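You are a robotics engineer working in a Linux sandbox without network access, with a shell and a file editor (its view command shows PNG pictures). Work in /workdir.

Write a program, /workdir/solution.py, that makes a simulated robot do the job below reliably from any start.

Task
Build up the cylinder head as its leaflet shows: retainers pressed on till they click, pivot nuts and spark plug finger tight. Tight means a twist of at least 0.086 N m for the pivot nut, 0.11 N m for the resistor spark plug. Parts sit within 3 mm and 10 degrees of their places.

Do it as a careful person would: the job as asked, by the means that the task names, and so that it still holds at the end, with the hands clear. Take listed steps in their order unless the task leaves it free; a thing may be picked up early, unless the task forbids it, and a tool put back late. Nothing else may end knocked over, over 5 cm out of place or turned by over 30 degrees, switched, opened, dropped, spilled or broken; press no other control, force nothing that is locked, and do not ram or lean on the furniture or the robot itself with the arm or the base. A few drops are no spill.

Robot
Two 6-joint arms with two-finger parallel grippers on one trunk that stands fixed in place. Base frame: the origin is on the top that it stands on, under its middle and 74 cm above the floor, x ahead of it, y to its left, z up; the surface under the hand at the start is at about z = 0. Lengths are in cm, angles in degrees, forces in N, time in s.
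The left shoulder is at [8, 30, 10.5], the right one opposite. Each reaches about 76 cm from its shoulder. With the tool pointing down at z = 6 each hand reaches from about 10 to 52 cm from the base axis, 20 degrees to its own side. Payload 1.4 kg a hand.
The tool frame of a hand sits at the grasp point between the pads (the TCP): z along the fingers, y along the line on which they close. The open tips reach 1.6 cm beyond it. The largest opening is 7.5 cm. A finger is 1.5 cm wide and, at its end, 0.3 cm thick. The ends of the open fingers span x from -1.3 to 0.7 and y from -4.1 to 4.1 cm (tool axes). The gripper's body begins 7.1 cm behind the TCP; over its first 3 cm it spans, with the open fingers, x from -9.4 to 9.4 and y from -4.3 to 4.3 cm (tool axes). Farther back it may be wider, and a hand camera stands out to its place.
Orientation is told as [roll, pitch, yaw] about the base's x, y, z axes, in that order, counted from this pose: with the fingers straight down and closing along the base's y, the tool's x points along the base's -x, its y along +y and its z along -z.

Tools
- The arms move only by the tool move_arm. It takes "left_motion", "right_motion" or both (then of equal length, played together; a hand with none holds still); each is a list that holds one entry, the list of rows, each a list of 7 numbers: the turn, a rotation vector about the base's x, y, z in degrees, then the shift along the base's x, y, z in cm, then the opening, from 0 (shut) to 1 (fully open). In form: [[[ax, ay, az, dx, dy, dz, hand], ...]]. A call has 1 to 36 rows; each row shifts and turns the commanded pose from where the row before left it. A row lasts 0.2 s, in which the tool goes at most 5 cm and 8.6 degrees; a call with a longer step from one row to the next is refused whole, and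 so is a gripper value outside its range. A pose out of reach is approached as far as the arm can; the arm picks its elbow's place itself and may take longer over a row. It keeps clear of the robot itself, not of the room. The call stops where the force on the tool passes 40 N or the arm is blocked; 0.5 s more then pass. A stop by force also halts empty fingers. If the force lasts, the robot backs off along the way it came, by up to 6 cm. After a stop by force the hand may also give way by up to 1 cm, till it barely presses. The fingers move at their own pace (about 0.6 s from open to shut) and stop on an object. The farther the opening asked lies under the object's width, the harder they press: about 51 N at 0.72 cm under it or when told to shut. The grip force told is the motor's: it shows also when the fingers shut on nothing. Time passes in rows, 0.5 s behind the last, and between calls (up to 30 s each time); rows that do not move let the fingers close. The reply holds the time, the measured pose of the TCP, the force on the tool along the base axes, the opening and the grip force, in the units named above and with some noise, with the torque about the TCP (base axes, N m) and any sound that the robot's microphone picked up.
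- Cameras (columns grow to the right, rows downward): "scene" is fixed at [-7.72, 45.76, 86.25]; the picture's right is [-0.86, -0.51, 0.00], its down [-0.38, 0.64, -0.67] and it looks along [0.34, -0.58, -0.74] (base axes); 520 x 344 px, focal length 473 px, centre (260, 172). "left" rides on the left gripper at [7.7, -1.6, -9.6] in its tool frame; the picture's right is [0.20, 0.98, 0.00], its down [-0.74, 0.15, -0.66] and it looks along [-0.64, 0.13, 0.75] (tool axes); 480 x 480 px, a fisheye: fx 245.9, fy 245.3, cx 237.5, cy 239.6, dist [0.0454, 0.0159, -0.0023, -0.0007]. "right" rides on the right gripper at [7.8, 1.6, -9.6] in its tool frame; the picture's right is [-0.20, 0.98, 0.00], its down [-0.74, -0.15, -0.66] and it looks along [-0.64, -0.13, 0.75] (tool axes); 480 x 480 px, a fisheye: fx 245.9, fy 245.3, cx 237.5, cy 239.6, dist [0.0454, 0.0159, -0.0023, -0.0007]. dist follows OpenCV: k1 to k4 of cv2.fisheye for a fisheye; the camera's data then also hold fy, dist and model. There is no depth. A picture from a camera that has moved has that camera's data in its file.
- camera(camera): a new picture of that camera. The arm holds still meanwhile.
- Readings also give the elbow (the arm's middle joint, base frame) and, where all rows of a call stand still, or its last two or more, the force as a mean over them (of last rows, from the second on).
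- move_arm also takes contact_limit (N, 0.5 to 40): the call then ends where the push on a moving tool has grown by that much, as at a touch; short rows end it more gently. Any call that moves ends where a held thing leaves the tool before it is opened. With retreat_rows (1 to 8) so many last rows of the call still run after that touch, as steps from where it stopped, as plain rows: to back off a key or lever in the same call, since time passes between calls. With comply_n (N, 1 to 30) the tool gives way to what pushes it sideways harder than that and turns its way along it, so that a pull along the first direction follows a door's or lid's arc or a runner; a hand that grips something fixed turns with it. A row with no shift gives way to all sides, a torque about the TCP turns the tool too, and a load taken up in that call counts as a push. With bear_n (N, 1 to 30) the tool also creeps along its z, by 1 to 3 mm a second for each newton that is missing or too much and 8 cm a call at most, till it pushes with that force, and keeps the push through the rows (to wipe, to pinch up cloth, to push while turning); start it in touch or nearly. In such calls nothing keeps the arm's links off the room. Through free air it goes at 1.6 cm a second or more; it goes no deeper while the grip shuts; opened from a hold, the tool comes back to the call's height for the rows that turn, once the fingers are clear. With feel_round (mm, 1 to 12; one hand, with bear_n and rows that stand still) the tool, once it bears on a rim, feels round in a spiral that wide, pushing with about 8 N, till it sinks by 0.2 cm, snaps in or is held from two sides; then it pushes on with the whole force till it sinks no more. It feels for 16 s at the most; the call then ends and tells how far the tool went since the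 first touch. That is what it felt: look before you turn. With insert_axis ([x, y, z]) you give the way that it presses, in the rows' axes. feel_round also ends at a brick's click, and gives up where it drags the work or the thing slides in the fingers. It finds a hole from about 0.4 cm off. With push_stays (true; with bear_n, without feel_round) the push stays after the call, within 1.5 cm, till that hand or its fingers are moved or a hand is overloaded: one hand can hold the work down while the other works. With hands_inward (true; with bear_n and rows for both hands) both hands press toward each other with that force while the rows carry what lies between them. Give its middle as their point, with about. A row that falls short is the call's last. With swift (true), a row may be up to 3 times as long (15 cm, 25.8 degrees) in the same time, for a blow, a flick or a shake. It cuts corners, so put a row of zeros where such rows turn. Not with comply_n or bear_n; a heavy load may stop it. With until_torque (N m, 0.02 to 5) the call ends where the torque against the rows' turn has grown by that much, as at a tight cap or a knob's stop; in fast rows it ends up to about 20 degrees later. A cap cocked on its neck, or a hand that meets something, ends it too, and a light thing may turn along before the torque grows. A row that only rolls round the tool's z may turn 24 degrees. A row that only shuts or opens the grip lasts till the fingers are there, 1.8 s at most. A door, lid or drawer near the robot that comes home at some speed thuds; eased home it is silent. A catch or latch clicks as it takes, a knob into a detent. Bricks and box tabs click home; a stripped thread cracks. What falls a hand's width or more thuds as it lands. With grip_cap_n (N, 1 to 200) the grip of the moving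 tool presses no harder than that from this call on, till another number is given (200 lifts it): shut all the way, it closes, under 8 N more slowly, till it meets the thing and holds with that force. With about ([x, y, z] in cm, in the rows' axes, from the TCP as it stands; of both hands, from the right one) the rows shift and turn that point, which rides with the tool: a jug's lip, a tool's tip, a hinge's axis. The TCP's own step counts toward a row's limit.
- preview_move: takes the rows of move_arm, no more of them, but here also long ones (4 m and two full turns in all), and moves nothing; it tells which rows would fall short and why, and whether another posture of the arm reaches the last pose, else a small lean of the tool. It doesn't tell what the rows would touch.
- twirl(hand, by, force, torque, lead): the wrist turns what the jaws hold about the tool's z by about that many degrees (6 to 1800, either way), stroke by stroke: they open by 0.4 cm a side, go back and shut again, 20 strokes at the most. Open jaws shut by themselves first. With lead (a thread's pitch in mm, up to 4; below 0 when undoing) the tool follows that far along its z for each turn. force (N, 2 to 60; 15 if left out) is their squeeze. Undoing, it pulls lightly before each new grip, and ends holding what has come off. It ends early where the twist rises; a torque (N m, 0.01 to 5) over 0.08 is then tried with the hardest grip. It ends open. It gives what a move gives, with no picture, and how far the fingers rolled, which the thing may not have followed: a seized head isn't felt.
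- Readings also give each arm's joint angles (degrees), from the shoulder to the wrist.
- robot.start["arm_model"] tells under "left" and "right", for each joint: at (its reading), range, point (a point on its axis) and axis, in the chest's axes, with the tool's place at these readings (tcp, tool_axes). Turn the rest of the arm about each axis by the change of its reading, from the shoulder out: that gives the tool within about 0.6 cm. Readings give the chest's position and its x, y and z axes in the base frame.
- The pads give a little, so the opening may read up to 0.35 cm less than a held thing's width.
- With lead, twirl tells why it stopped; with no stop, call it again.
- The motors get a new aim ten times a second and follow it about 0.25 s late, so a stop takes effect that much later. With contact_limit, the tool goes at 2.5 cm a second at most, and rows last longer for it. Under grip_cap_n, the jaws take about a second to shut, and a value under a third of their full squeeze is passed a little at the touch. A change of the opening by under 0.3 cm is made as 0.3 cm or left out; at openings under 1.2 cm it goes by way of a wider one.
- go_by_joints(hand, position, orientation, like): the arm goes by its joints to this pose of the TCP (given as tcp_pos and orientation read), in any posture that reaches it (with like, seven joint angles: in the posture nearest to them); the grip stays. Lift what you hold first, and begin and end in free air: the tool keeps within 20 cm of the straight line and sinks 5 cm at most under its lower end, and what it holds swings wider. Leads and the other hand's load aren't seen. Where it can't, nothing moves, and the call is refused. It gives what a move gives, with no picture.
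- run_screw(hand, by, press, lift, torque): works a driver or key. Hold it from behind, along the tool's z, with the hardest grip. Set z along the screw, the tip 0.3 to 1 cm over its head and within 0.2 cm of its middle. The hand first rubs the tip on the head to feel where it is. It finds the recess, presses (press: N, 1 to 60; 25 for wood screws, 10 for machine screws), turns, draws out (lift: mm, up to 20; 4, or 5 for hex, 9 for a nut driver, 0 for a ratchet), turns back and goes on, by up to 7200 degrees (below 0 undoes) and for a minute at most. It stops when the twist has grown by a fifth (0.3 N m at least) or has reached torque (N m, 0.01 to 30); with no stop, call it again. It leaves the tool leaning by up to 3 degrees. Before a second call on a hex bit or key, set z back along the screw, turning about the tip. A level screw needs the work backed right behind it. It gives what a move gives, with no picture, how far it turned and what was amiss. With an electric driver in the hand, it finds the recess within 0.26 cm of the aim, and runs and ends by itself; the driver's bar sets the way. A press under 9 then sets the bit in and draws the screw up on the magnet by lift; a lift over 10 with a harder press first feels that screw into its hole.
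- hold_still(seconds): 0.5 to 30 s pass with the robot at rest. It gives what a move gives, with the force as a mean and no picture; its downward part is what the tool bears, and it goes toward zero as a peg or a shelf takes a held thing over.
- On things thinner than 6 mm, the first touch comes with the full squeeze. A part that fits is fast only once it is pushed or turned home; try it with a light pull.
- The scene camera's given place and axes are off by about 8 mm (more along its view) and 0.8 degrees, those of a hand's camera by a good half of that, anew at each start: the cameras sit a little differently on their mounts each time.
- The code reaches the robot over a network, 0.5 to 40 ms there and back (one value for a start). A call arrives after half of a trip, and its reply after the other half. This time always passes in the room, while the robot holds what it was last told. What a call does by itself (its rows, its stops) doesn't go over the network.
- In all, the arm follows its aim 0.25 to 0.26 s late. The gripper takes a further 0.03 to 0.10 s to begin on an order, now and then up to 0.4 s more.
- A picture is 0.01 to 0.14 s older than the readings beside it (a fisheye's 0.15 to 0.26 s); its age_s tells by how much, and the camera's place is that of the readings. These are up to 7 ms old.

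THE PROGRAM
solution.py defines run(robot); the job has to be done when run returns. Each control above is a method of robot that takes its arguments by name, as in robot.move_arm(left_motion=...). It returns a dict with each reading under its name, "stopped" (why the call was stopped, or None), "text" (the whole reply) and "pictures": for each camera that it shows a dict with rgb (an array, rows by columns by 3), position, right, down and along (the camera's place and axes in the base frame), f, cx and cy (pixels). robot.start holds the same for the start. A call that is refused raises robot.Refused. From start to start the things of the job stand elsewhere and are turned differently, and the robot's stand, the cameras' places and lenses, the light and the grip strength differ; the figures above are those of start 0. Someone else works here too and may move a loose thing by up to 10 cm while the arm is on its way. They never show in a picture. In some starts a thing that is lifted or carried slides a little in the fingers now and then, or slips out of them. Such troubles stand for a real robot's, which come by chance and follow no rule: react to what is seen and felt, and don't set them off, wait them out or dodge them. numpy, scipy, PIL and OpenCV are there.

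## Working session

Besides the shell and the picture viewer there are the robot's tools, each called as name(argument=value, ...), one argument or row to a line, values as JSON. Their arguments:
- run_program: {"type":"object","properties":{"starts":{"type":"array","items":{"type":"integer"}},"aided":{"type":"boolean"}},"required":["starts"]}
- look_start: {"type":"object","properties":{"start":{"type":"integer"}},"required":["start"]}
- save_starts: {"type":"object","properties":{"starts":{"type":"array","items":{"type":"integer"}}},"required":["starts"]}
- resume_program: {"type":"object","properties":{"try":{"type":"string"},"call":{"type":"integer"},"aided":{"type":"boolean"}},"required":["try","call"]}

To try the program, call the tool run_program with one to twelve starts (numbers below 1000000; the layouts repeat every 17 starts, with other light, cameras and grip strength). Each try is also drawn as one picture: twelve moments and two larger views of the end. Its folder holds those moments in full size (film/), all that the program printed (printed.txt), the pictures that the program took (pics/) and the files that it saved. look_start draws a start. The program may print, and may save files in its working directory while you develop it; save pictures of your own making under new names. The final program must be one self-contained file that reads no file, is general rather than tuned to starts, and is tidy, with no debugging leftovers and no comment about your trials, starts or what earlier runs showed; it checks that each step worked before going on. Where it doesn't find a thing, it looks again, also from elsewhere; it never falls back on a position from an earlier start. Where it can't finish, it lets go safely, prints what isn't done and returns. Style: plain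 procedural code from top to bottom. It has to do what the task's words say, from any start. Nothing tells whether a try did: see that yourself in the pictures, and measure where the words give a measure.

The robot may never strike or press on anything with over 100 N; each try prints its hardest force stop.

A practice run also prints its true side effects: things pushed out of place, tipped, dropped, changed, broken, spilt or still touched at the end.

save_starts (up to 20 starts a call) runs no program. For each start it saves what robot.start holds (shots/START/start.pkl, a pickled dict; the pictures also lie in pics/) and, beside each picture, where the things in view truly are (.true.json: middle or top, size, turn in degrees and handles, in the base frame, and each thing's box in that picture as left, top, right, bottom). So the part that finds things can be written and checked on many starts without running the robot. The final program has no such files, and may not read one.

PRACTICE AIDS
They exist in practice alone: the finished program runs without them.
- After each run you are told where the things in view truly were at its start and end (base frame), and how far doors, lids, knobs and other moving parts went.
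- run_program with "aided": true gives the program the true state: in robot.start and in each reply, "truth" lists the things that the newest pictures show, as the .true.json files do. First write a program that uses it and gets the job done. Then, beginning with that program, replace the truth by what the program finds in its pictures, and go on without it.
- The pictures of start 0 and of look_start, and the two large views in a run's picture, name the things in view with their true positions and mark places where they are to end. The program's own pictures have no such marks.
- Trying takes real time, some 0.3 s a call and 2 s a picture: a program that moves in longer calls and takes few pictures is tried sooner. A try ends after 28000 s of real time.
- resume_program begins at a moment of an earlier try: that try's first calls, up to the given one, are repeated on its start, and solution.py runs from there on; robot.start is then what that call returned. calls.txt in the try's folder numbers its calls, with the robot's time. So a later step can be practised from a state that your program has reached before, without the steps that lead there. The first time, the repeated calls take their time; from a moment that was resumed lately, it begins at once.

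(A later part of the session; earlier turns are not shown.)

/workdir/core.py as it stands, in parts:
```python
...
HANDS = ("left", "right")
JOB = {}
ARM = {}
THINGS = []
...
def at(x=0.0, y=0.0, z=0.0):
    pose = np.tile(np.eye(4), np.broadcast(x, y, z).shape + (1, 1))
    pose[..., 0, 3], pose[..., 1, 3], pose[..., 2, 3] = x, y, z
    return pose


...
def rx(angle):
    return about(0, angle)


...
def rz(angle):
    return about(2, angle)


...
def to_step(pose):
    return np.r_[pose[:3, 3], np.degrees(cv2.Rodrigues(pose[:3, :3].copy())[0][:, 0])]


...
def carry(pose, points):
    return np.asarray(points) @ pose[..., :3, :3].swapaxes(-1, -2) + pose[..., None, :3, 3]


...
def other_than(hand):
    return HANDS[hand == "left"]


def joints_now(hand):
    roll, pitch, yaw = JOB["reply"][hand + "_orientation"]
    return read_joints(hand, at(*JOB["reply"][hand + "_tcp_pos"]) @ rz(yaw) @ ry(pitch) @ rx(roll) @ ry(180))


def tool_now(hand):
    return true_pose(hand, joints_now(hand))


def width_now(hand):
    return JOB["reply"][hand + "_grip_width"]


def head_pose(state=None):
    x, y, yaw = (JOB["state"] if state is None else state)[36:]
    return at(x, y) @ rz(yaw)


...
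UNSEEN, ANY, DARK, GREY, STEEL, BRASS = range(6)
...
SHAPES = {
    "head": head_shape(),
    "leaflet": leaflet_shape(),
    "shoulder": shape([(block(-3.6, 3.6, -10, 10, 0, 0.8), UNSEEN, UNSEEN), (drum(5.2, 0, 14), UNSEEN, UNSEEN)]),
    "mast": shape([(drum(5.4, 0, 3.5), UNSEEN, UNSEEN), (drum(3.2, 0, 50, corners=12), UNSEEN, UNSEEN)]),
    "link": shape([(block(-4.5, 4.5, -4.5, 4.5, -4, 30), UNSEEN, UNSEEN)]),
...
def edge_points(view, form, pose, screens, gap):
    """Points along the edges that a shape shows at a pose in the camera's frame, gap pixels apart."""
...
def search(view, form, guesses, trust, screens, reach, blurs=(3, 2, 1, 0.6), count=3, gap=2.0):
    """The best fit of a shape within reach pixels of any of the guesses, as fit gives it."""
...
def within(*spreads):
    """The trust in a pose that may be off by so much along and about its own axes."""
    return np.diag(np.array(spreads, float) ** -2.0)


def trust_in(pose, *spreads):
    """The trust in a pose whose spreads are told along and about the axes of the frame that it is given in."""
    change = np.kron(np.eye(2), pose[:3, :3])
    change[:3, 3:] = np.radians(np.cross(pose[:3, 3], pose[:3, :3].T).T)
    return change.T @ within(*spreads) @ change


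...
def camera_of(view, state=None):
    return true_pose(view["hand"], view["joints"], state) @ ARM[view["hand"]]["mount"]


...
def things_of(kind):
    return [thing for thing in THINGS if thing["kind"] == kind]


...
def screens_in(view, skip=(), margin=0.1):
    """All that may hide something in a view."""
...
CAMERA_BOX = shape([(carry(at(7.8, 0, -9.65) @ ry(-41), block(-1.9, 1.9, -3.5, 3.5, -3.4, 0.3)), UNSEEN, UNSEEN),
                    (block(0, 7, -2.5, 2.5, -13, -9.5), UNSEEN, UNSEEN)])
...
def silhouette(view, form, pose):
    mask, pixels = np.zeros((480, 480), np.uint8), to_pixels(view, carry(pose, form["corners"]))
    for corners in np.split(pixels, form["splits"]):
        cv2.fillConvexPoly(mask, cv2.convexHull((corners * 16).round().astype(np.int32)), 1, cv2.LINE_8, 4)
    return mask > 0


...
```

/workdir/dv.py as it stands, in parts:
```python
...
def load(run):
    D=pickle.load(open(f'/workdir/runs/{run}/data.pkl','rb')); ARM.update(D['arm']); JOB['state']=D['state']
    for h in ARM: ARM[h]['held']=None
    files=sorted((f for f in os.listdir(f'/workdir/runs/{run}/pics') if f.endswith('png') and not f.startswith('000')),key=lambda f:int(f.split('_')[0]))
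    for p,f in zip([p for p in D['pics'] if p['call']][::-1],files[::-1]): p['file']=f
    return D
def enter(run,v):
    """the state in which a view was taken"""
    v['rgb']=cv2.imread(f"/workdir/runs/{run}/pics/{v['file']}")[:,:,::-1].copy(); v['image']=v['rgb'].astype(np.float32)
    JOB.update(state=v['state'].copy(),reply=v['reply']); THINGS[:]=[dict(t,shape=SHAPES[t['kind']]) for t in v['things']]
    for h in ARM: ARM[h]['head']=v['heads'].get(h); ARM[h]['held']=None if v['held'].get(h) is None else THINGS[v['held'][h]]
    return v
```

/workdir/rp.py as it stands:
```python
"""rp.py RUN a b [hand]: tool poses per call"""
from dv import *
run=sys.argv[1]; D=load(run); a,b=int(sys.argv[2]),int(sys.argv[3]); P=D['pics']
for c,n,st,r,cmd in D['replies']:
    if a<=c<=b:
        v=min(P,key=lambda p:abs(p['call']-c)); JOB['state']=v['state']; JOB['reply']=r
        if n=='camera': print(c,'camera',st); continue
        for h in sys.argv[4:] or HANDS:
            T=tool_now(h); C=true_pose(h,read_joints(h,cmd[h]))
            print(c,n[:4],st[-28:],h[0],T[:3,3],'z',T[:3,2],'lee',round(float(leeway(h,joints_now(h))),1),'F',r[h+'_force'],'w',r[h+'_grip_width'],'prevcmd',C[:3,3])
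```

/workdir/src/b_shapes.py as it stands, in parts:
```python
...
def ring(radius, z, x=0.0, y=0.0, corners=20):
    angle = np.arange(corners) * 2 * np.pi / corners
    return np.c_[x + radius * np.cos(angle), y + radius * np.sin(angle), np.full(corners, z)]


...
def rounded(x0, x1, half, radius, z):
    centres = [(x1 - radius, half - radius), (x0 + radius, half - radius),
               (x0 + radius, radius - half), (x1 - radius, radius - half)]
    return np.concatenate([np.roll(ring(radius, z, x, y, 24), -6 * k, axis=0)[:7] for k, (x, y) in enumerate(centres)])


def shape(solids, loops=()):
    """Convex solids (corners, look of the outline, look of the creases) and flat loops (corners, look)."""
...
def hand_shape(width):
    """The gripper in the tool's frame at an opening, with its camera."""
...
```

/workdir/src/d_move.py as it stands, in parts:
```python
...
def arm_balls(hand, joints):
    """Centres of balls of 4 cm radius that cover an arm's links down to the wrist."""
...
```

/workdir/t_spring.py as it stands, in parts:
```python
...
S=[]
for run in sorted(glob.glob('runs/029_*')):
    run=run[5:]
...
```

```bash
cd /workdir && awk '/=== step 5 /,/=== step 6 /' runs/029_start4/log.txt | cut -c1-230 | head -24; python3 rp.py 029_start4 590 602 right left | grep -v "^5[0-8]" | cut -c1-170
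```

```text
=== step 5 rod (2.0, -2.1) call 439 t 785.6 cpu 67
[439] choose_move rod (2.00,-2.10) -> (5.36,right,463,None) at [ 40.45 -24.04   6.15] lean 25 tilt 0 w 0.6 
[439] choose_move rod (2.00,-2.10) -> (5.36,right,463,None) at [ 40.47 -19.64   6.15] lean 25 tilt 0 w 0.6 
[442]   see_on_table right rod 25 -> True 0.76 [ 40.57 -24.19   6.15] 
[444]   see_on_table right rod 6 -> True 0.74 [ 40.7  -24.15   6.15] 
[448]   see_on_table right rod 4 -> True 0.72 [ 40.77 -24.01   6.15] 
[450]   see_on_table right rod 4 -> True 0.78 [ 40.77 -24.06   6.15] 
[452] pick right rod 463 -> True F [-2.3, 0.4, -1.0] w 0.48 T[41.1, -24.1, 10.5] y-90.0 t2 z[4.8, 16.2] 
[456]  watch right 7.80 -> True  
[458]   locate right True -> [ 2.14 -1.95 11.62] tilt [1.54 1.08] s 0.58 0.78 ih [ 0.1   0.03 -0.29  2.26] F [0.2, -0.7, -0.5] w 0.48 T[39.1, -6.1, 17.6] y-90.0 t0 z[11.8, 23.3] 
[463]   locate right True -> [ 1.76 -1.8  10.53] tilt [1.   0.68] s 0.57 0.78 ih [ 0.04  0.03 -0.45  2.81] F [1.0, 1.6, 0.9] w 0.48 T[38.7, -6.2, 16.4] y-90.0 t2 z[10.7, 22.2] 
[470]   locate right True -> [ 2.04 -2.   10.63] tilt [-0.18  0.74] s 0.56 0.74 ih [-0.1   0.01 -0.37  3.11] F [1.1, 1.3, 0.2] w 0.48 T[38.8, -6.6, 16.5] y-90.0 t3 z[10.7, 22.2] 
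[474]   locate right True -> [ 1.94 -2.04 10.56] tilt [0.4  0.92] s 0.53 0.74 ih [-0.21 -0.   -0.36  3.81] F [1.5, 2.0, 1.9] w 0.48 T[38.7, -6.7, 16.4] y-89.0 t3 z[10.6, 22.1] 
[480]   locate right True -> [ 2.06 -1.96 10.13] tilt [-0.29  0.49] s 0.50 0.72 ih [-0.34 -0.02 -0.37  4.62] F [-0.2, 0.2, 4.5] w 0.48 T[38.7, -6.9, 15.9] y-89.0 t5 z[10.1, 21.6] 
[483]   locate right True -> [ 2.81 -1.79 10.2 ] tilt [-1.38  0.58] s 0.49 0.69 ih [-0.37 -0.01 -0.39  4.68] F [2.0, 0.5, 3.5] w 0.48 T[39.4, -6.9, 15.9] y-89.0 t6 z[10.1, 21.6] 
[483]  pass_gates right [ 2.  -2.1  3.8] True -> False  
[486]   locate right True -> [ 3.04 -1.62 11.54] tilt [-6.57  0.06] s 0.51 0.70 ih [-0.24  0.01 -0.58 -0.45] F [-1.7, -0.4, -1.5] w 0.48 T[39.3, -6.9, 17.1] y-89.0 t6 z[11.4, 22.9] 
[491]   locate right True -> [ 1.63 -1.85 10.56] tilt [5.45 1.35] s 0.51 0.70 ih [-0.26  0.02 -0.82  3.26] F [1.5, 2.0, 0.5] w 0.48 T[38.7, -7.2, 16.2] y-89.0 t5 z[10.5, 22.0] 
[495]   locate right True -> [ 1.95 -2.09 10.56] tilt [0.93 0.31] s 0.47 0.71 ih [-0.22  0.02 -0.89  3.27] F [1.6, 0.9, 1.1] w 0.48 T[38.6, -7.6, 16.2] y-90.0 t7 z[10.5, 22.0] 
[498]   locate right True -> [ 2.32 -1.94 10.12] tilt [-0.01 -0.36] s 0.46 0.70 ih [-0.23  0.04 -0.87  3.23] F [1.2, 2.2, 4.6] w 0.48 T[38.8, -7.4, 15.8] y-90.0 t8 z[10.1, 21.6] 
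[501]   locate right True -> [ 3.05 -1.86 10.08] tilt [2.58 0.44] s 0.44 0.69 ih [-0.6  -0.04 -0.71  5.52] F [1.2, 0.2, 3.4] w 0.48 T[39.5, -7.6, 15.8] y-90.0 t9 z[10.1, 21.6] 
[501]  pass_gates right [ 2.  -2.1  3.8] True -> False  
[504]   locate right True -> [ 2.92 -1.73 11.5 ] tilt [3.45 1.06] s 0.45 0.70 ih [-0.56 -0.01 -0.94  5.46] F [-0.6, -1.4, -2.7] w 0.48 T[39.4, -7.7, 17.2] y-90.0 t9 z[11.5, 22.9] 
[511]   locate right True -> [ 2.1  -2.09 10.62] tilt [0.24 0.08] s 0.44 0.73 ih [-0.77 -0.05 -0.78  6.53] F [2.1, 1.6, 1.2] w 0.48 T[38.2, -7.9, 16.1] y-90.0 t12 z[10.4, 21.8] 
590 move insert/align/settle r [ 36.01 -10.55  19.84] z [ 0.57  0.29 -0.77] lee 43.1 F [1.0, 0.9, 0.3] w 0.48 prevcmd [ 36.28 -11.02  19.66]
590 move insert/align/settle l [41.68  3.82 18.26] z [ 0.1  -0.75 -0.66] lee 40.5 F [-0.2, -1.5, -0.2] w 7.46 prevcmd [41.5   4.14 18.44]
591 move insert/align/settle r [ 36.28 -10.11  20.68] z [ 0.59  0.32 -0.74] lee 44.7 F [-0.1, 1.2, 1.8] w 0.48 prevcmd [ 36.29 -10.85  20.02]
591 move insert/align/settle l [41.68  3.82 18.25] z [ 0.1  -0.75 -0.66] lee 40.4 F [-1.0, 0.6, -0.2] w 7.46 prevcmd [41.5   4.14 18.44]
592 move insert/align/settle r [ 36.44 -10.05  20.66] z [ 0.58  0.33 -0.74] lee 44.5 F [0.8, 1.4, 3.0] w 0.48 prevcmd [ 36.43 -10.79  20.14]
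592 move insert/align/settle l [41.68  3.82 18.25] z [ 0.1  -0.75 -0.66] lee 40.4 F [0.8, -0.3, 0.0] w 7.46 prevcmd [41.5   4.14 18.44]
593 move insert/align/settle r [ 36.26 -10.12  20.65] z [ 0.58  0.33 -0.74] lee 44.5 F [-0.1, 2.1, 3.6] w 0.48 prevcmd [ 36.38 -10.98  19.8 ]
593 move insert/align/settle l [41.69  3.82 18.25] z [ 0.1  -0.75 -0.66] lee 40.4 F [-0.5, -0.2, -0.6] w 7.46 prevcmd [41.5   4.14 18.44]
594 move insert/align/settle r [ 36.23 -10.11  20.64] z [ 0.58  0.32 -0.75] lee 44.2 F [-0.5, 1.4, 5.0] w 0.48 prevcmd [ 36.24 -11.19  19.47]
594 move insert/align/settle l [41.69  3.82 18.25] z [ 0.1  -0.75 -0.66] lee 40.4 F [-0.8, 0.0, 0.1] w 7.46 prevcmd [41.5   4.14 18.44]
595 move insert/pass_gates r [ 36.61 -10.5   19.27] z [ 0.6   0.31 -0.73] lee 48.8 F [-1.3, 0.0, 5.9] w 0.48 prevcmd [ 36.19 -11.38  19.15]
595 move insert/pass_gates l [41.69  3.82 18.25] z [ 0.1  -0.75 -0.66] lee 40.4 F [-0.5, 0.1, 0.1] w 7.46 prevcmd [41.5   4.14 18.44]
596 camera insert/pass_gates/locate
597 camera insert/pass_gates/locate
598 move insert r [ 36.47 -10.54  20.73] z [ 0.6   0.31 -0.74] lee 45.0 F [-1.7, -0.8, -2.6] w 0.48 prevcmd [ 36.19 -11.38  17.13]
598 move insert l [41.69  3.82 18.25] z [ 0.1  -0.75 -0.66] lee 40.4 F [-0.4, -0.4, 0.0] w 7.46 prevcmd [41.5   4.14 18.44]
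599 move pick/park/travel r [ 36.49 -10.53  20.77] z [ 0.6   0.31 -0.74] lee 44.9 F [-1.6, -0.9, -1.8] w 0.48 prevcmd [ 36.85 -10.7   20.89]
599 move pick/park/travel l [21.52 47.89 23.75] z [ 0.26  0.33 -0.91] lee 10.0 F [0.4, -0.4, 0.7] w 7.46 prevcmd [41.5   4.14 18.44]
600 move pick/travel r [ 40.29 -24.11  15.29] z [ 0.42 -0.   -0.91] lee 33.1 F [0.2, -0.4, 0.6] w 1.79 prevcmd [ 36.85 -10.7   20.89]
600 move pick/travel l [21.5  47.9  23.74] z [ 0.26  0.33 -0.91] lee 10.0 F [0.6, 0.8, 0.7] w 7.46 prevcmd [20.96 48.21 23.87]
601 camera pick/reach_for
602 move pick r [ 40.18 -23.97  15.31] z [ 0.42 -0.   -0.91] lee 32.7 F [-1.4, -0.8, -1.8] w 1.79 prevcmd [ 40.12 -24.48  14.65]
602 move pick l [21.5  47.9  23.74] z [ 0.26  0.33 -0.91] lee 10.0 F [0.1, 1.6, 1.3] w 7.46 prevcmd [20.96 48.21 23.87]
```

```bash
cd /workdir && rm -f v/a.png && python3 show.py 029_start4 "454,456,457,458,473,474" 3
```

```text
(no output)
```

View /workdir/v/a.png

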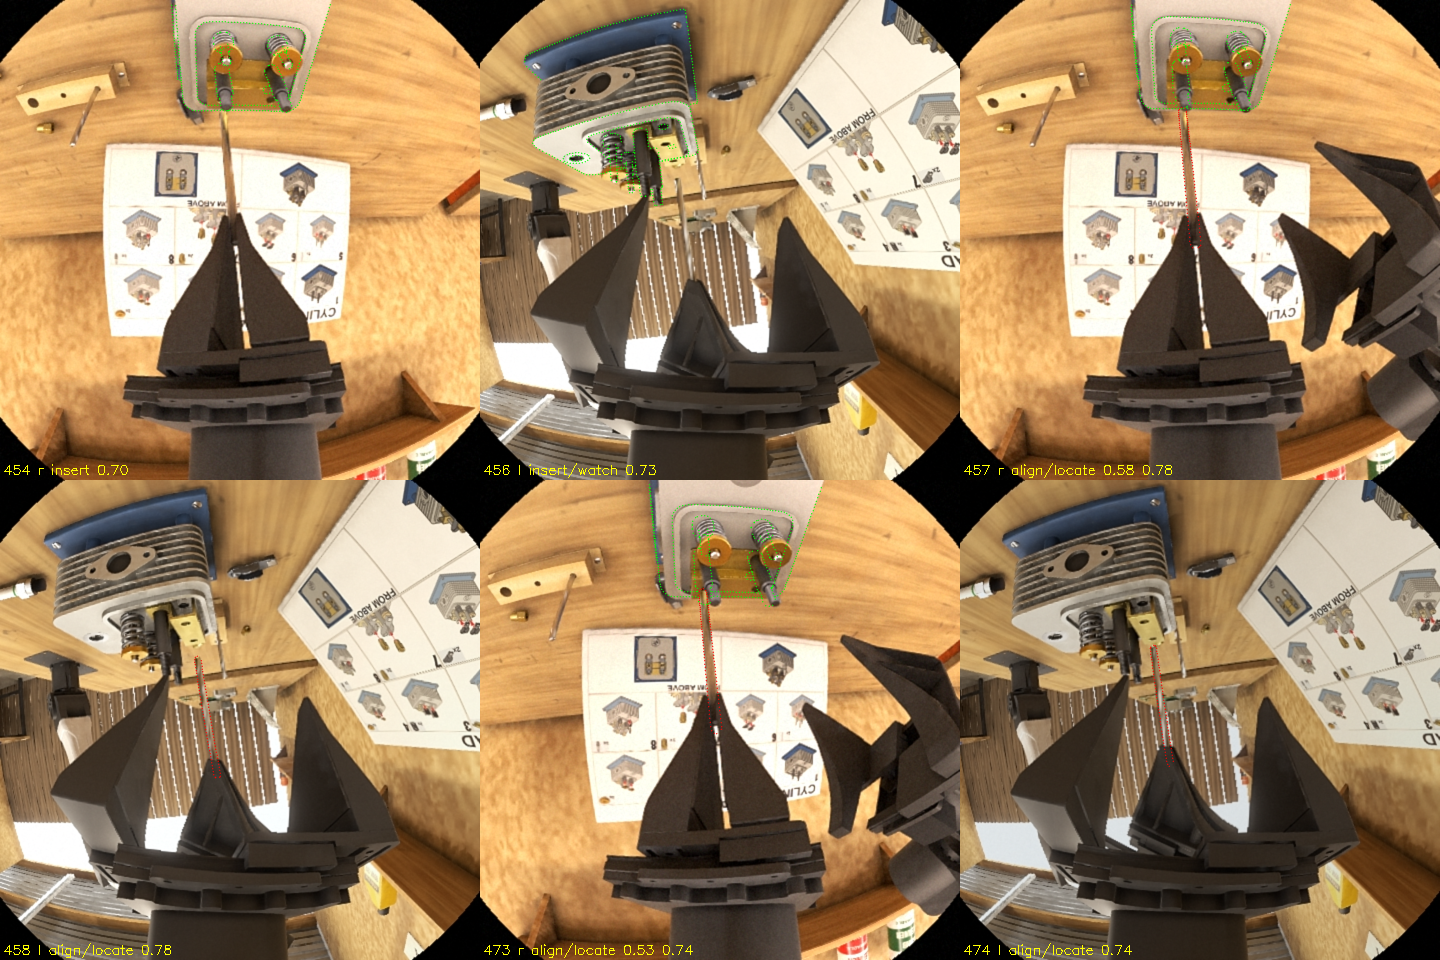

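```bash
cd /workdir && cat > t_head.py <<'EOF'
from dv import *
import glob
for run in sorted(glob.glob('runs/029_*')):
    run=run[5:]; D=load(run); out=[]
    for v in D['pics']:
        f=[f for f in v['fits'] if f[0]=='head']
        if f and v['tag'].split('/')[-1] in('insert','watch','tighten'):
            pred=inv(camera_of(v,v['state']))@head_pose(v['state']); c=at(0,0,11)
            d=to_step(inv(pred@c)@f[0][1]@c); out.append((norm(d[:3]),norm(d[3:]),f[0][2]))
    if out:
        o=np.array(out); print(run,len(o),'shift',np.percentile(o[:,0],[50,90,100]),'turn',np.percentile(o[:,1],[50,90,100]),'score',np.percentile(o[:,2],[0,10,50]))
run='029_start4'; D=load(run); I=[]
for v in D['pics']:
    if v['call'] in (454,457):
        enter(run,v); pred=inv(camera_of(v))@head_pose(); f=v['fits'][0][1]; print(to_step(inv(pred)@f))
        for pose in (pred,f):
            im=cv2.resize(v['rgb'][:160,140:340,::-1],None,fx=4,fy=4,interpolation=cv2.INTER_CUBIC)
            for p in edge_points(v,SHAPES['head'],pose,screens_in(v,things_of('head')),3)['pixels']: cv2.circle(im,tuple(((p-[140,0]+.5)*4-.5).round().astype(int).tolist()),2,(0,200,0),-1)
            I.append(im)
cv2.imwrite('v/a.png',np.vstack([np.hstack(I[:2]),np.hstack(I[2:])]))
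EOF
rm -f v/a.png; OMP_NUM_THREADS=1 python3 t_head.py
```

```text
029_start0 2 shift [0.14 0.22 0.24] turn [0.47 0.49 0.5 ] score [0.74 0.74 0.76]
029_start1 8 shift [0.11 0.16 0.18] turn [0.45 0.56 0.71] score [0.69 0.7  0.74]
029_start10 4 shift [0.07 0.16 0.18] turn [0.73 0.99 1.  ] score [0.66 0.66 0.69]
029_start11 10 shift [0.19 0.23 0.25] turn [0.44 0.62 0.66] score [0.69 0.7  0.73]
029_start12 29 shift [0.13 0.23 0.29] turn [0.43 0.85 1.02] score [0.56 0.63 0.68]
029_start2 22 shift [0.14 0.21 0.35] turn [0.43 0.72 0.84] score [0.67 0.68 0.71]
029_start4 16 shift [0.12 0.17 0.3 ] turn [0.45 0.82 0.93] score [0.67 0.71 0.75]
029_start5 19 shift [0.13 0.18 0.23] turn [0.38 0.61 0.84] score [0.64 0.69 0.74]
029_start6 6 shift [0.12 0.19 0.21] turn [0.43 0.52 0.53] score [0.72 0.75 0.78]
029_start7 27 shift [0.11 0.23 0.26] turn [0.34 0.83 1.17] score [0.53 0.69 0.73]
029_start9 33 shift [0.1  0.2  0.31] turn [0.46 0.8  1.21] score [0.59 0.65 0.73]
[-0.19 -0.09 -0.05 -0.62  0.18 -0.25]
[-0.66 -0.07  0.37  0.71  0.31  0.13]
```

View /workdir/v/a.png

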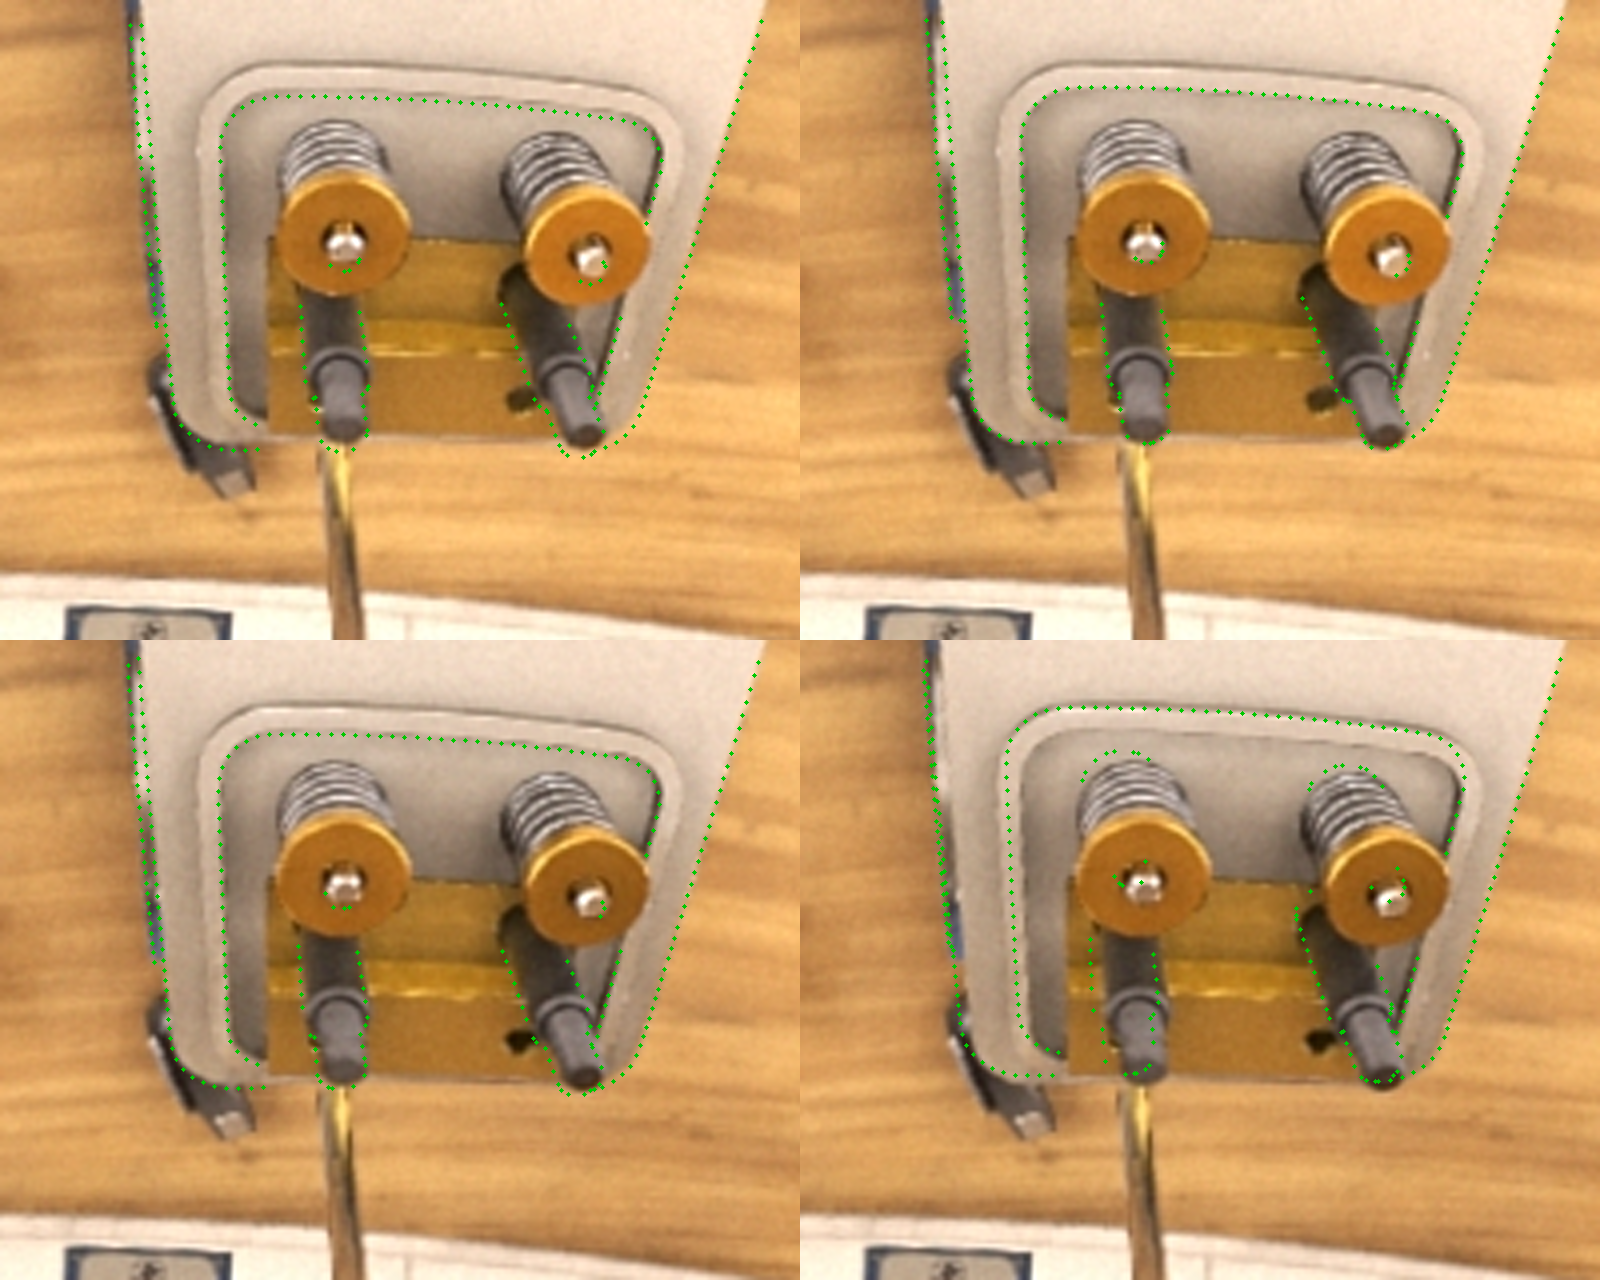

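```bash
cd /workdir && grep -h "! " runs/029_*/log.txt | grep -v "heard: snap" | sed -E 's/^\[[0-9]+\] +! //; s/row [0-9]+//g; s/rows? [0-9 ,to-]+//g; s/short by[^)]*//; s/[0-9]+ N/N/; s/\(the readings.*//' | cut -c1-190 | sort | uniq -c | sort -rn | head -30; rm -f v/a.png; python3 show.py 029_start3 "20:41" 5
```

```text
     79 move_arm insert/align/settle ['left hand out of reach, approached as far as the arm can:  (: the arm would meet the other arm; )']
     15 move_arm insert/align/settle ['right hand out of reach, approached as far as the arm can:  (: joint 4 at its end (1 is at the shoulder); )']
      7 move_arm insert/pass_gates ['left hand out of reach, approached as far as the arm can:  (: the arm would meet the other arm; )']
      5 move_arm tighten ['stopped in  (right hand): the held thing left the tool; the commanded pose is now the measured one']
      5 move_arm insert/align/settle ['left hand out of reach, approached as far as the arm can:  (: joint 4 at its end (1 is at the shoulder); )']
      4 move_arm insert/pass_gates/wiggle ['left hand out of reach, approached as far as the arm can:  (: the arm would meet the other arm; )']
      3 move_arm tighten/park/travel ['right hand out of reach, approached as far as the arm can:  (: the arm would meet the other arm; )']
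      3 move_arm pick/travel ["right hand out of reach, approached as far as the arm can:  (: the arm would meet the robot's body; )"]
      3 move_arm insert/pass_gates/wiggle ['right hand out of reach, approached as far as the arm can:  (: the arm would meet the other arm; )']
      2 move_arm pick/travel ['stopped in  (right hand): the held thing left the tool; the commanded pose is now the measured one']
      2 move_arm insert/pass_gates ['right hand out of reach, approached as far as the arm can:  (: the arm would meet the other arm; )']
      1 move_arm tighten/travel ['left hand out of reach, approached as far as the arm can:  (: the arm would meet the other arm; )']
      1 move_arm tighten ['stopped in  (left hand): the held thing left the tool; the commanded pose is now the measured one']
      1 move_arm tighten ["right hand out of reach, approached as far as the arm can:  (: the arm can't take that pose from this posture; )"]
      1 move_arm survey/next_view/travel ["left hand out of reach, approached as far as the arm can:  (: the arm would meet the robot's body; )"]
      1 move_arm pick/travel ['stopped in  (right hand): the force on the tool passed its limit at N 
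      1 move_arm pick/travel ['heard: thud']
      1 move_arm pick/reach_for/feel_table ["left hand out of reach, approached as far as the arm can:  (: the arm would meet the robot's body; )"]
      1 move_arm pick/park/travel ['left hand out of reach, approached as far as the arm can:  (: joint 4 at its end (1 is at the shoulder); )']
      1 move_arm insert/watch/travel ['right hand out of reach, approached as far as the arm can:  (: the arm would meet the other arm; )']
      1 move_arm insert/let_go ['right hand out of reach, approached as far as the arm can:  (: the arm would meet the other arm; )']
      1 move_arm insert/let_go ['left hand out of reach, approached as far as the arm can:  (: the arm would meet the other arm; )']
      1 move_arm empty_hand/set_down/travel ['stopped in  (right hand): the force on the tool passed its limit at N 
```

View /workdir/v/a.png

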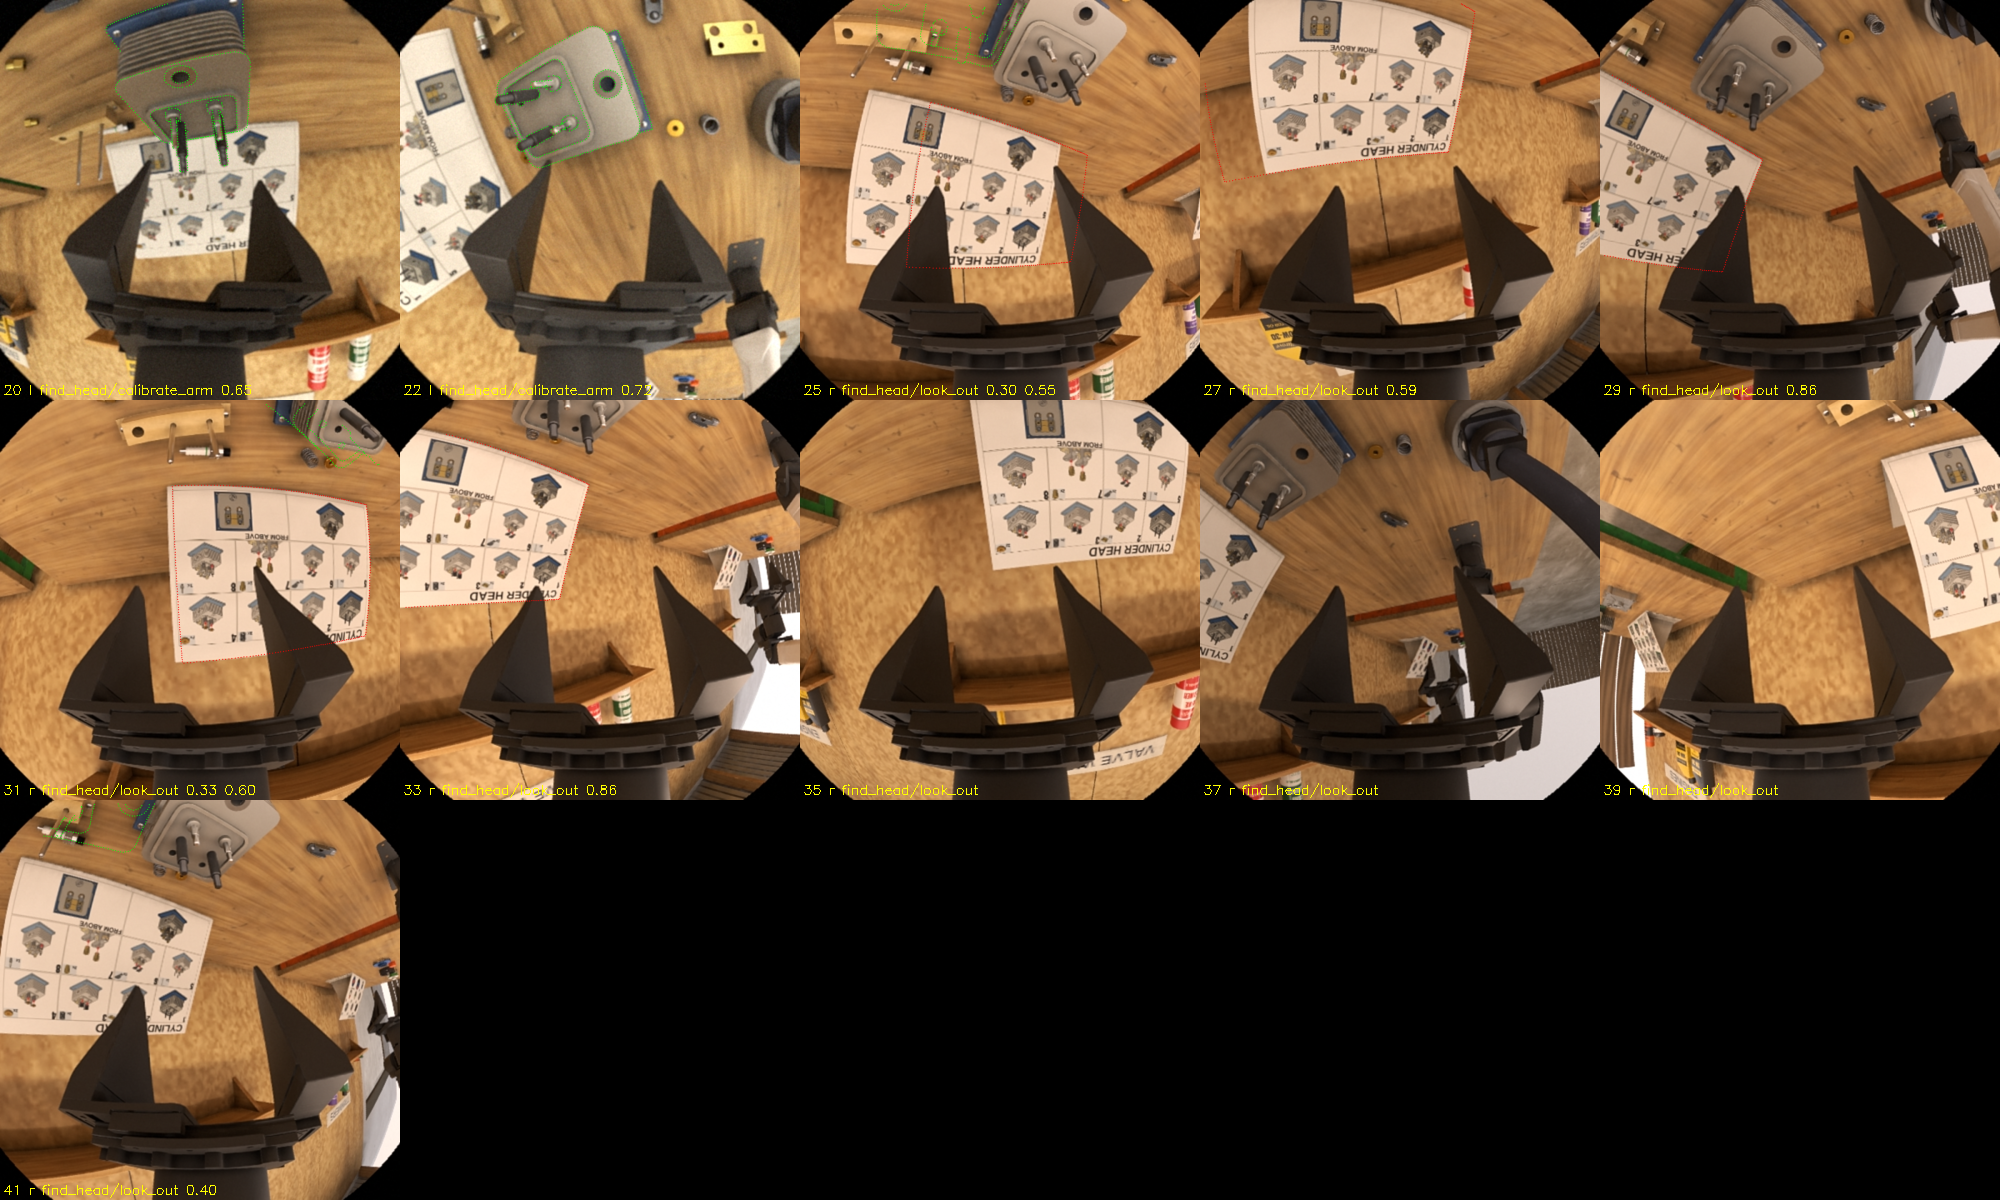

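```bash
cd /workdir && cat > t_col.py <<'EOF'
from dv import *
import glob
rim=rounded(-8.9,4.8,6.1,.3,1.0)[[3,10,17,24]]; rim=np.linspace(rim,np.roll(rim,1,axis=0),30).reshape(-1,3)
for run in sorted(glob.glob('runs/029_*')):
    run=run[5:]; D=load(run)
    for h in HANDS:
        V=[v for v in D['pics'] if v['hand']==h and v['call'] and 'look_out' in v['tag']]
        out=[]
        for v in V[:3]:
            enter(run,v); im=cv2.GaussianBlur(v['image'],(0,0),1)+10; br=np.log(im[...,2]/im[...,0])
            f=cv2.erode(silhouette(v,hand_shape(7.5),inv(ARM[h]['mount'])).astype(np.uint8),np.ones((15,15)))>0; f[400:]=0; f&=im.mean(2)<100
            s=np.sort(br[im.mean(2)>25]); out.append([np.median(br[f]),np.median(br),s[-150],s[-500],s[-3000]])
        print(run[4:],h[0],*np.array(out)[:2])
EOF
OMP_NUM_THREADS=1 python3 t_col.py
```

```text
start0 l [-0.32 -0.75  0.37  0.33 -0.12]
start0 r [-0.43 -0.79  0.27  0.25 -0.16] [-0.53 -0.76  0.03 -0.11 -0.23]
start1 l [-0.23 -0.58  0.5   0.46  0.02]
start1 r [-0.23 -0.6   0.47  0.42 -0.05] [-0.34 -0.58  0.45  0.36 -0.05]
start10 l [-0.12 -0.53  0.55  0.52  0.09]
start10 r [-0.1  -0.51  0.55  0.52  0.06]
start11 l [-0.41 -0.79  0.31  0.28 -0.15]
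start11 r [-0.38 -0.76  0.32  0.3  -0.15]
start12 l [-0.22 -0.56  0.57  0.51  0.01] [-0.38 -0.54  0.52  0.44  0.02]
start12 r [-0.26 -0.55  0.51  0.46  0.07] [-0.41 -0.52  0.47  0.19 -0.01]
start2 l [-0.21 -0.65  0.44  0.4  -0.06]
start2 r [-0.17 -0.6   0.44  0.42 -0.02]
start3 l [-0.28 -0.71  0.42  0.39 -0.09]
start3 r [-0.44 -0.73  0.25  0.2  -0.18] [-0.56 -0.74  0.16 -0.03 -0.21]
start4 l [-0.28 -0.66  0.41  0.36 -0.07] [-0.41 -0.61  0.31  0.06 -0.08]
start4 r [-0.36 -0.68  0.31  0.29  0.  ]
start5 l [-0.21 -0.57  0.57  0.53  0.04]
start5 r [-0.17 -0.52  0.56  0.53  0.12]
start6 l [-0.3  -0.75  0.37  0.33 -0.15]
start6 r [-0.35 -0.74  0.36  0.34 -0.14]
start7 l [-0.24 -0.6   0.48  0.43 -0.02]
start7 r [-0.28 -0.63  0.46  0.42 -0.06]
start9 l [-0.23 -0.64  0.5   0.45 -0.05]
start9 r [-0.3  -0.68  0.39  0.36 -0.05]
```

```bash
cd /workdir && cat > t_spring2.py <<'EOF'
from dv import *
S=pickle.load(open('springs.pkl','rb'))[::2]
def coil(R=.9,r=.12,look=ANY,dz=0):
    turn=np.arange(0,2161,30); z=np.interp(turn,[0,260,400,1760,1900,2160],[.15,.27,.435,2.565,2.73,2.85])+dz
    cuts=carry(rz(turn)@at(R,0,z)@rx(90),ring(r,0,corners=8))
    form=shape([(np.r_[a,b],look,UNSEEN) for a,b in zip(cuts,cuts[1:])])
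    keep=norm(form['ends'][:,0]-form['ends'][:,1],axis=1)>.3
    return dict(form,**{k:form[k][keep] for k in('ends','normals','looks','owners')})
def test(name,form,known=False):
    E=[];sc=[];Y=[]; t0=time.time()
    for s in S:
        v=s['view']; v['image']=v['rgb'].astype(np.float32); m=v['mount']; true=m@s['head']@at(*s['c'])@at(z=-1.5)@rz(s['yaw'])
        ih=true.copy(); ih[:3,:3]=s['gripped'][:3,:3]; ih[:3,3]=(m@s['head']@at(*s['c']))[:3,3]-1.5*ih[:3,2]
        ih=ih@rz(to_step(inv(ih)@true)[5]) if abs(to_step(inv(ih)@true)[5])<170 else ih@rz(180)@rz(to_step(inv(ih@rz(180))@true)[5])
        g=inv(m)@at(0 if known else np.random.choice([-.4,.4]))@ih
        G=[g] if known else g@rz(np.arange(15,360,30))
        trust=trust_in(ih,.5,.06,.005,.1,.1,.1); trust[5,5]=20.**-2; trust[5,:5]=trust[:5,5]=0
        ax=inv(ih)[:3,:3]; trust=np.zeros((6,6)); trust[:3,:3]=ax@within(.5,.06,.005)@ax.T; trust[3:,3:]=within(.1,.1,20)
        pose,score,_=search(v,form,G,trust,s['screens'],0 if known else 10,(1.5,1,.6),count=4,gap=2)
        E.append((m@pose-ih)[:3,3]); sc.append(score); Y.append(np.degrees(np.arctan2(*(inv(ih)@m@pose)[[1,0],0])))
    E=np.array(E); print(name,'x',np.percentile(E[:,0],[2,10,50,90,98]),'yaw',np.percentile(Y,[2,10,50,90,98]).round(),'score',np.percentile(sc,[5,50]),round(time.time()-t0))
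if __name__=='__main__':
    for R,r in ((.9,.12),(.9,.1),(.88,.14),(.93,.11)): test((R,r),coil(R,r),True)
    test('search',coil())
EOF
OMP_NUM_THREADS=1 python3 t_spring2.py
```

```text
(0.9, 0.12) x [-0.1  -0.04  0.08  0.13  0.17] yaw [-15.  -8.  -1.   4.   9.] score [0.65 0.69] 3
(0.9, 0.1) x [-0.07 -0.02  0.09  0.14  0.16] yaw [-12.  -8.  -2.   5.   8.] score [0.63 0.72] 3
(0.88, 0.14) x [-0.13 -0.08  0.04  0.13  0.16] yaw [-14.  -8.  -2.   8.  11.] score [0.61 0.67] 3
(0.93, 0.11) x [-0.09  0.02  0.09  0.14  0.16] yaw [-10.  -6.  -1.   4.   7.] score [0.66 0.72] 3
search x [-0.26 -0.15  0.1   0.28  0.43] yaw [-173. -157.   11.  155.  169.] score [0.62 0.7 ] 19
```

```bash
cd /workdir && cat > t_spring4.py <<'EOF'
from t_spring2 import *
import t_spring2
MODE=[0]
def es(view, edge, reach):
    steps = np.arange(-reach - 1, reach + 1.01, 0.5)
    colour = 0
    for side in (-1, 0, 1):
        spots = (edge["pixels"] + side * edge["normals"][:, ::-1] * [1, -1])[:, None] + steps[:, None] * edge["normals"][:, None]
        colour = colour + cv2.remap(view["image"], spots.astype(np.float32), None, cv2.INTER_LINEAR, borderMode=cv2.BORDER_REPLICATE) / 3
    rise, level = colour[:, 3:-1] - colour[:, 1:-3], (colour[:, 4:] + colour[:, :-4]) / 2 + 15
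    lighter = rise.mean(axis=2) / level.mean(axis=2)
    bluer = rise[..., 2] / level[..., 2] - rise[..., 0] / level[..., 0]
    b=(-rise[...,2]/level[...,2]).clip(0)
    return steps[2:-2], [(-lighter).clip(0),b,np.hypot(b,2*(-bluer).clip(0))][MODE[0]]
core.edge_strength=es
for m in (0,1,2):
    MODE[0]=m
    for R,r in ((.92,.08),(.92,.11)): test((m,R,r),coil(R,r))
EOF
OMP_NUM_THREADS=1 python3 t_spring4.py
```

```text
(0, 0.92, 0.08) x [-0.31 -0.22  0.07  0.16  0.25] yaw [-162.  -93.   15.   80.  165.] score [0.38 0.47] 25
(0, 0.92, 0.11) x [-0.81 -0.35  0.04  0.15  0.22] yaw [-170. -138.   16.   85.  165.] score [0.38 0.44] 20
(1, 0.92, 0.08) x [-0.34 -0.23  0.07  0.17  0.22] yaw [-147. -103.   -7.   46.  146.] score [0.39 0.49] 20
(1, 0.92, 0.11) x [-0.7  -0.25  0.07  0.17  0.21] yaw [-145. -102.   10.   91.  176.] score [0.4  0.46] 20
(2, 0.92, 0.08) x [-0.23 -0.03  0.08  0.16  0.19] yaw [-159.  -51.   12.  107.  174.] score [0.43 0.53] 20
(2, 0.92, 0.11) x [-0.43 -0.04  0.1   0.19  0.28] yaw [-168. -111.  -12.   68.  171.] score [0.43 0.5 ] 21
```

```bash
cd /workdir && cat > t_body.py <<'EOF'
from dv import *
import glob
for run in sorted(glob.glob('runs/029_*')):
    run=run[5:]; D=load(run); P=D['pics']; seen=0
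    for c,n,st,r,cmd in D['replies']:
        if "robot's body" in r['text'] or ('other arm' in r['text'] and c>seen+40):
            seen=c; h='left' if 'left hand out' in r['text'] else 'right'; JOB['state']=np.zeros(39); JOB['reply']=r; THINGS.clear()
            o=other_than(h); T=tool_now(h); out=[]
            mine={'fing':carry(T,hand_shape(round(width_now(h),1))['dots']),'cam':carry(T,CAMERA_BOX['dots']),'ball':arm_balls(h,joints_now(h))[7:]}
            theirs={'mast':SHAPES['mast']['dots'],'sh':carry(at(*ARM[h]['base']),SHAPES['shoulder']['dots']),'osh':carry(at(*ARM[o]['base']),SHAPES['shoulder']['dots']),'ohand':carry(tool_now(o),hand_shape(round(width_now(o),1))['dots']),'ocam':carry(tool_now(o),CAMERA_BOX['dots']),'oball':arm_balls(o,joints_now(o))}
            for a,A in mine.items():
                for b,B in theirs.items():
                    d,i=cKDTree(B).query(A); k=d.argmin(); out.append((d[k]-4.5*(a=='ball')-4.5*(b=='oball'),a,b,carry(inv(T),A[k:k+1])[0].round(1),(carry(inv(tool_now(o)),B[i[k]:i[k]+1])[0] if b in('ohand','ocam') else B[i[k]]).round(1)))
            out.sort(key=lambda x:x[0]); print(run[4:],c,st[-22:],h[0],T[:3,3].round(),'|',*[f"{d:.1f} {a}{pa} {b}{pb};" for d,a,b,pa,pb in out[:2]])
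EOF
OMP_NUM_THREADS=1 python3 t_body.py
```

```text
start0 109 insert/let_go r [34. -5. 11.] | 3.3 fing[-4.   6.4 -7.4] ohand[-0.6  3.8  1.5]; 5.5 ball[ -4.4  -0.  -16.6] ohand[-9.4 -1.2 -6.6];
start11 123 insert/pass_gates r [29. -1. 14.] | 4.1 fing[-9.4  4.6 -6.6] ohand[-3.9  3.9 -2.3]; 4.9 ball[ -4.4   0.  -16.6] ohand[-9.4 -4.6 -6.6];
start11 310 insert/align/settle l [30. -3. 18.] | 1.5 fing[-5.6 -4.6 -6.6] ohand[-3.9  3.9 -2.3]; 3.8 ball[ -4.4  -0.  -16.6] ohand[-9.4  4.6 -6.6];
start11 352 insert/align/settle l [29. -2. 18.] | 1.8 fing[-5.6 -4.6 -6.6] ohand[-3.6  3.9 -2. ]; 4.4 ball[ -4.4  -0.  -16.6] ohand[-9.4  4.6 -6.6];
start11 393 insert/align/settle l [30. -2. 18.] | 1.8 fing[-5.6 -4.6 -6.6] ohand[-3.6  3.9 -2. ]; 4.3 ball[ -4.4  -0.  -16.6] ohand[-9.4  4.6 -6.6];
start11 434 insert/align/settle l [29. -3. 18.] | 1.7 fing[-5.6 -4.6 -6.6] ohand[-3.6  3.9 -2. ]; 4.2 ball[ -4.4  -0.  -16.6] ohand[-9.4  4.6 -6.6];
start2 805 tighten/park/travel r [43. -3. 20.] | 2.8 fing[-9.4 -4.6 -6.6] ohand[-0.6 -4.   1.5]; 5.7 ball[ -4.4  -0.  -16.6] ohand[-6.  -6.3 -4.8];
start4 66 urvey/next_view/travel l [-1. 14. 14.] | 3.0 fing[-6.   6.3 -7.4] mast[-1.6  2.8 21.3]; 4.4 ball[ -4.6  -0.3 -24. ] mast[-1.6  2.8 38.6];
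start4 360 sert/pass_gates/wiggle r [34. -6. 14.] | 2.2 fing[-6.5  4.6 -6.6] ohand[-2.1 -3.8 -0.3]; 4.9 ball[ -4.4   0.  -16.6] ohand[-9.4 -4.6 -6.6];
start4 407 insert/watch/travel r [ 39. -12.  22.] | 3.4 fing[-2.7 -3.8 -0.9] ohand[-9.4 -4.6 -6.6]; 5.3 fing[-9.4  1.2 -6.6] oball[33.1 -1.5 32.8];
start5 248 sert/pass_gates/wiggle l [35. -6. 13.] | 3.1 fing[-6.1 -4.6 -6.6] ohand[-0.6  3.8  1.5]; 6.9 ball[ -4.4   0.  -16.6] ohand[-6.   6.3 -4.8];
start6 79 insert/align/settle l [38.  5. 18.] | 3.3 fing[-3.5 -5.9 -4.8] ohand[-1.8  3.8  0.1]; 5.5 ball[ -4.4  -0.  -16.6] ohand[-9.4 -0.2 -6.6];
start6 141 insert/let_go l [38.  5. 16.] | 2.4 fing[-4.  -6.4 -4.8] ohand[-0.9  3.8  1.1]; 5.5 ball[ -4.4  -0.  -16.6] ohand[-9.4  0.7 -6.6];
start6 214 insert/pass_gates l [34.  7. 13.] | 2.4 fing[-3.7 -4.6 -6.6] ohand[-1.5  4.1  0.4]; 4.4 ball[ -4.4  -0.  -16.6] ohand[-9.4  4.6 -6.6];
start7 381 k/reach_for/feel_table l [ 12. -20.   3.] | 0.1 fing[-9.4  4.6 -7.6] osh[  8.7 -25.6  14. ]; 0.9 fing[-9.4  4.6 -6.6] oball[  6.7 -30.9  13.7];
start9 319 insert/pass_gates l [34. -2. 15.] | 1.8 fing[-8.4 -4.6 -6.6] ohand[-1.8 -4.2  0.1]; 4.8 ball[ -4.4   0.  -16.6] ohand[-9.4  0.7 -6.6];
start9 371 insert/pass_gates l [34. -2. 15.] | 1.7 fing[-8.  -4.6 -6.6] ohand[-1.8 -4.2  0.1]; 4.5 ball[ -4.4   0.  -16.6] ohand[-9.4 -0.2 -6.6];
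start9 809 pick/travel r [ 16. -36.   5.] | 2.1 fing[ 0.6 -4.6 -6.6] sh[  9.1 -34.2  10.6]; 3.6 cam[ 4.2 -2.5 -9.5] sh[ 10.2 -33.   14. ];
start9 811 pick/travel r [ 16. -36.   5.] | 2.0 fing[ 0.6 -4.6 -6.6] sh[  9.1 -34.2  10.6]; 3.6 cam[ 4.2 -2.5 -9.5] sh[ 10.2 -33.   14. ];
start9 813 pick/travel r [ 17. -36.   5.] | 2.1 fing[ 0.6 -4.6 -7.1] sh[  9.1 -34.2  11.1]; 3.6 cam[ 3.7 -2.5 -9.5] sh[ 10.2 -33.   14. ];
```

```bash
cd /workdir && rm -f v/a.png; python3 crop.py nut 42 5 029_start5:715,717,720,722,727,730,738,741,750,752
```

```text
(no output)
```

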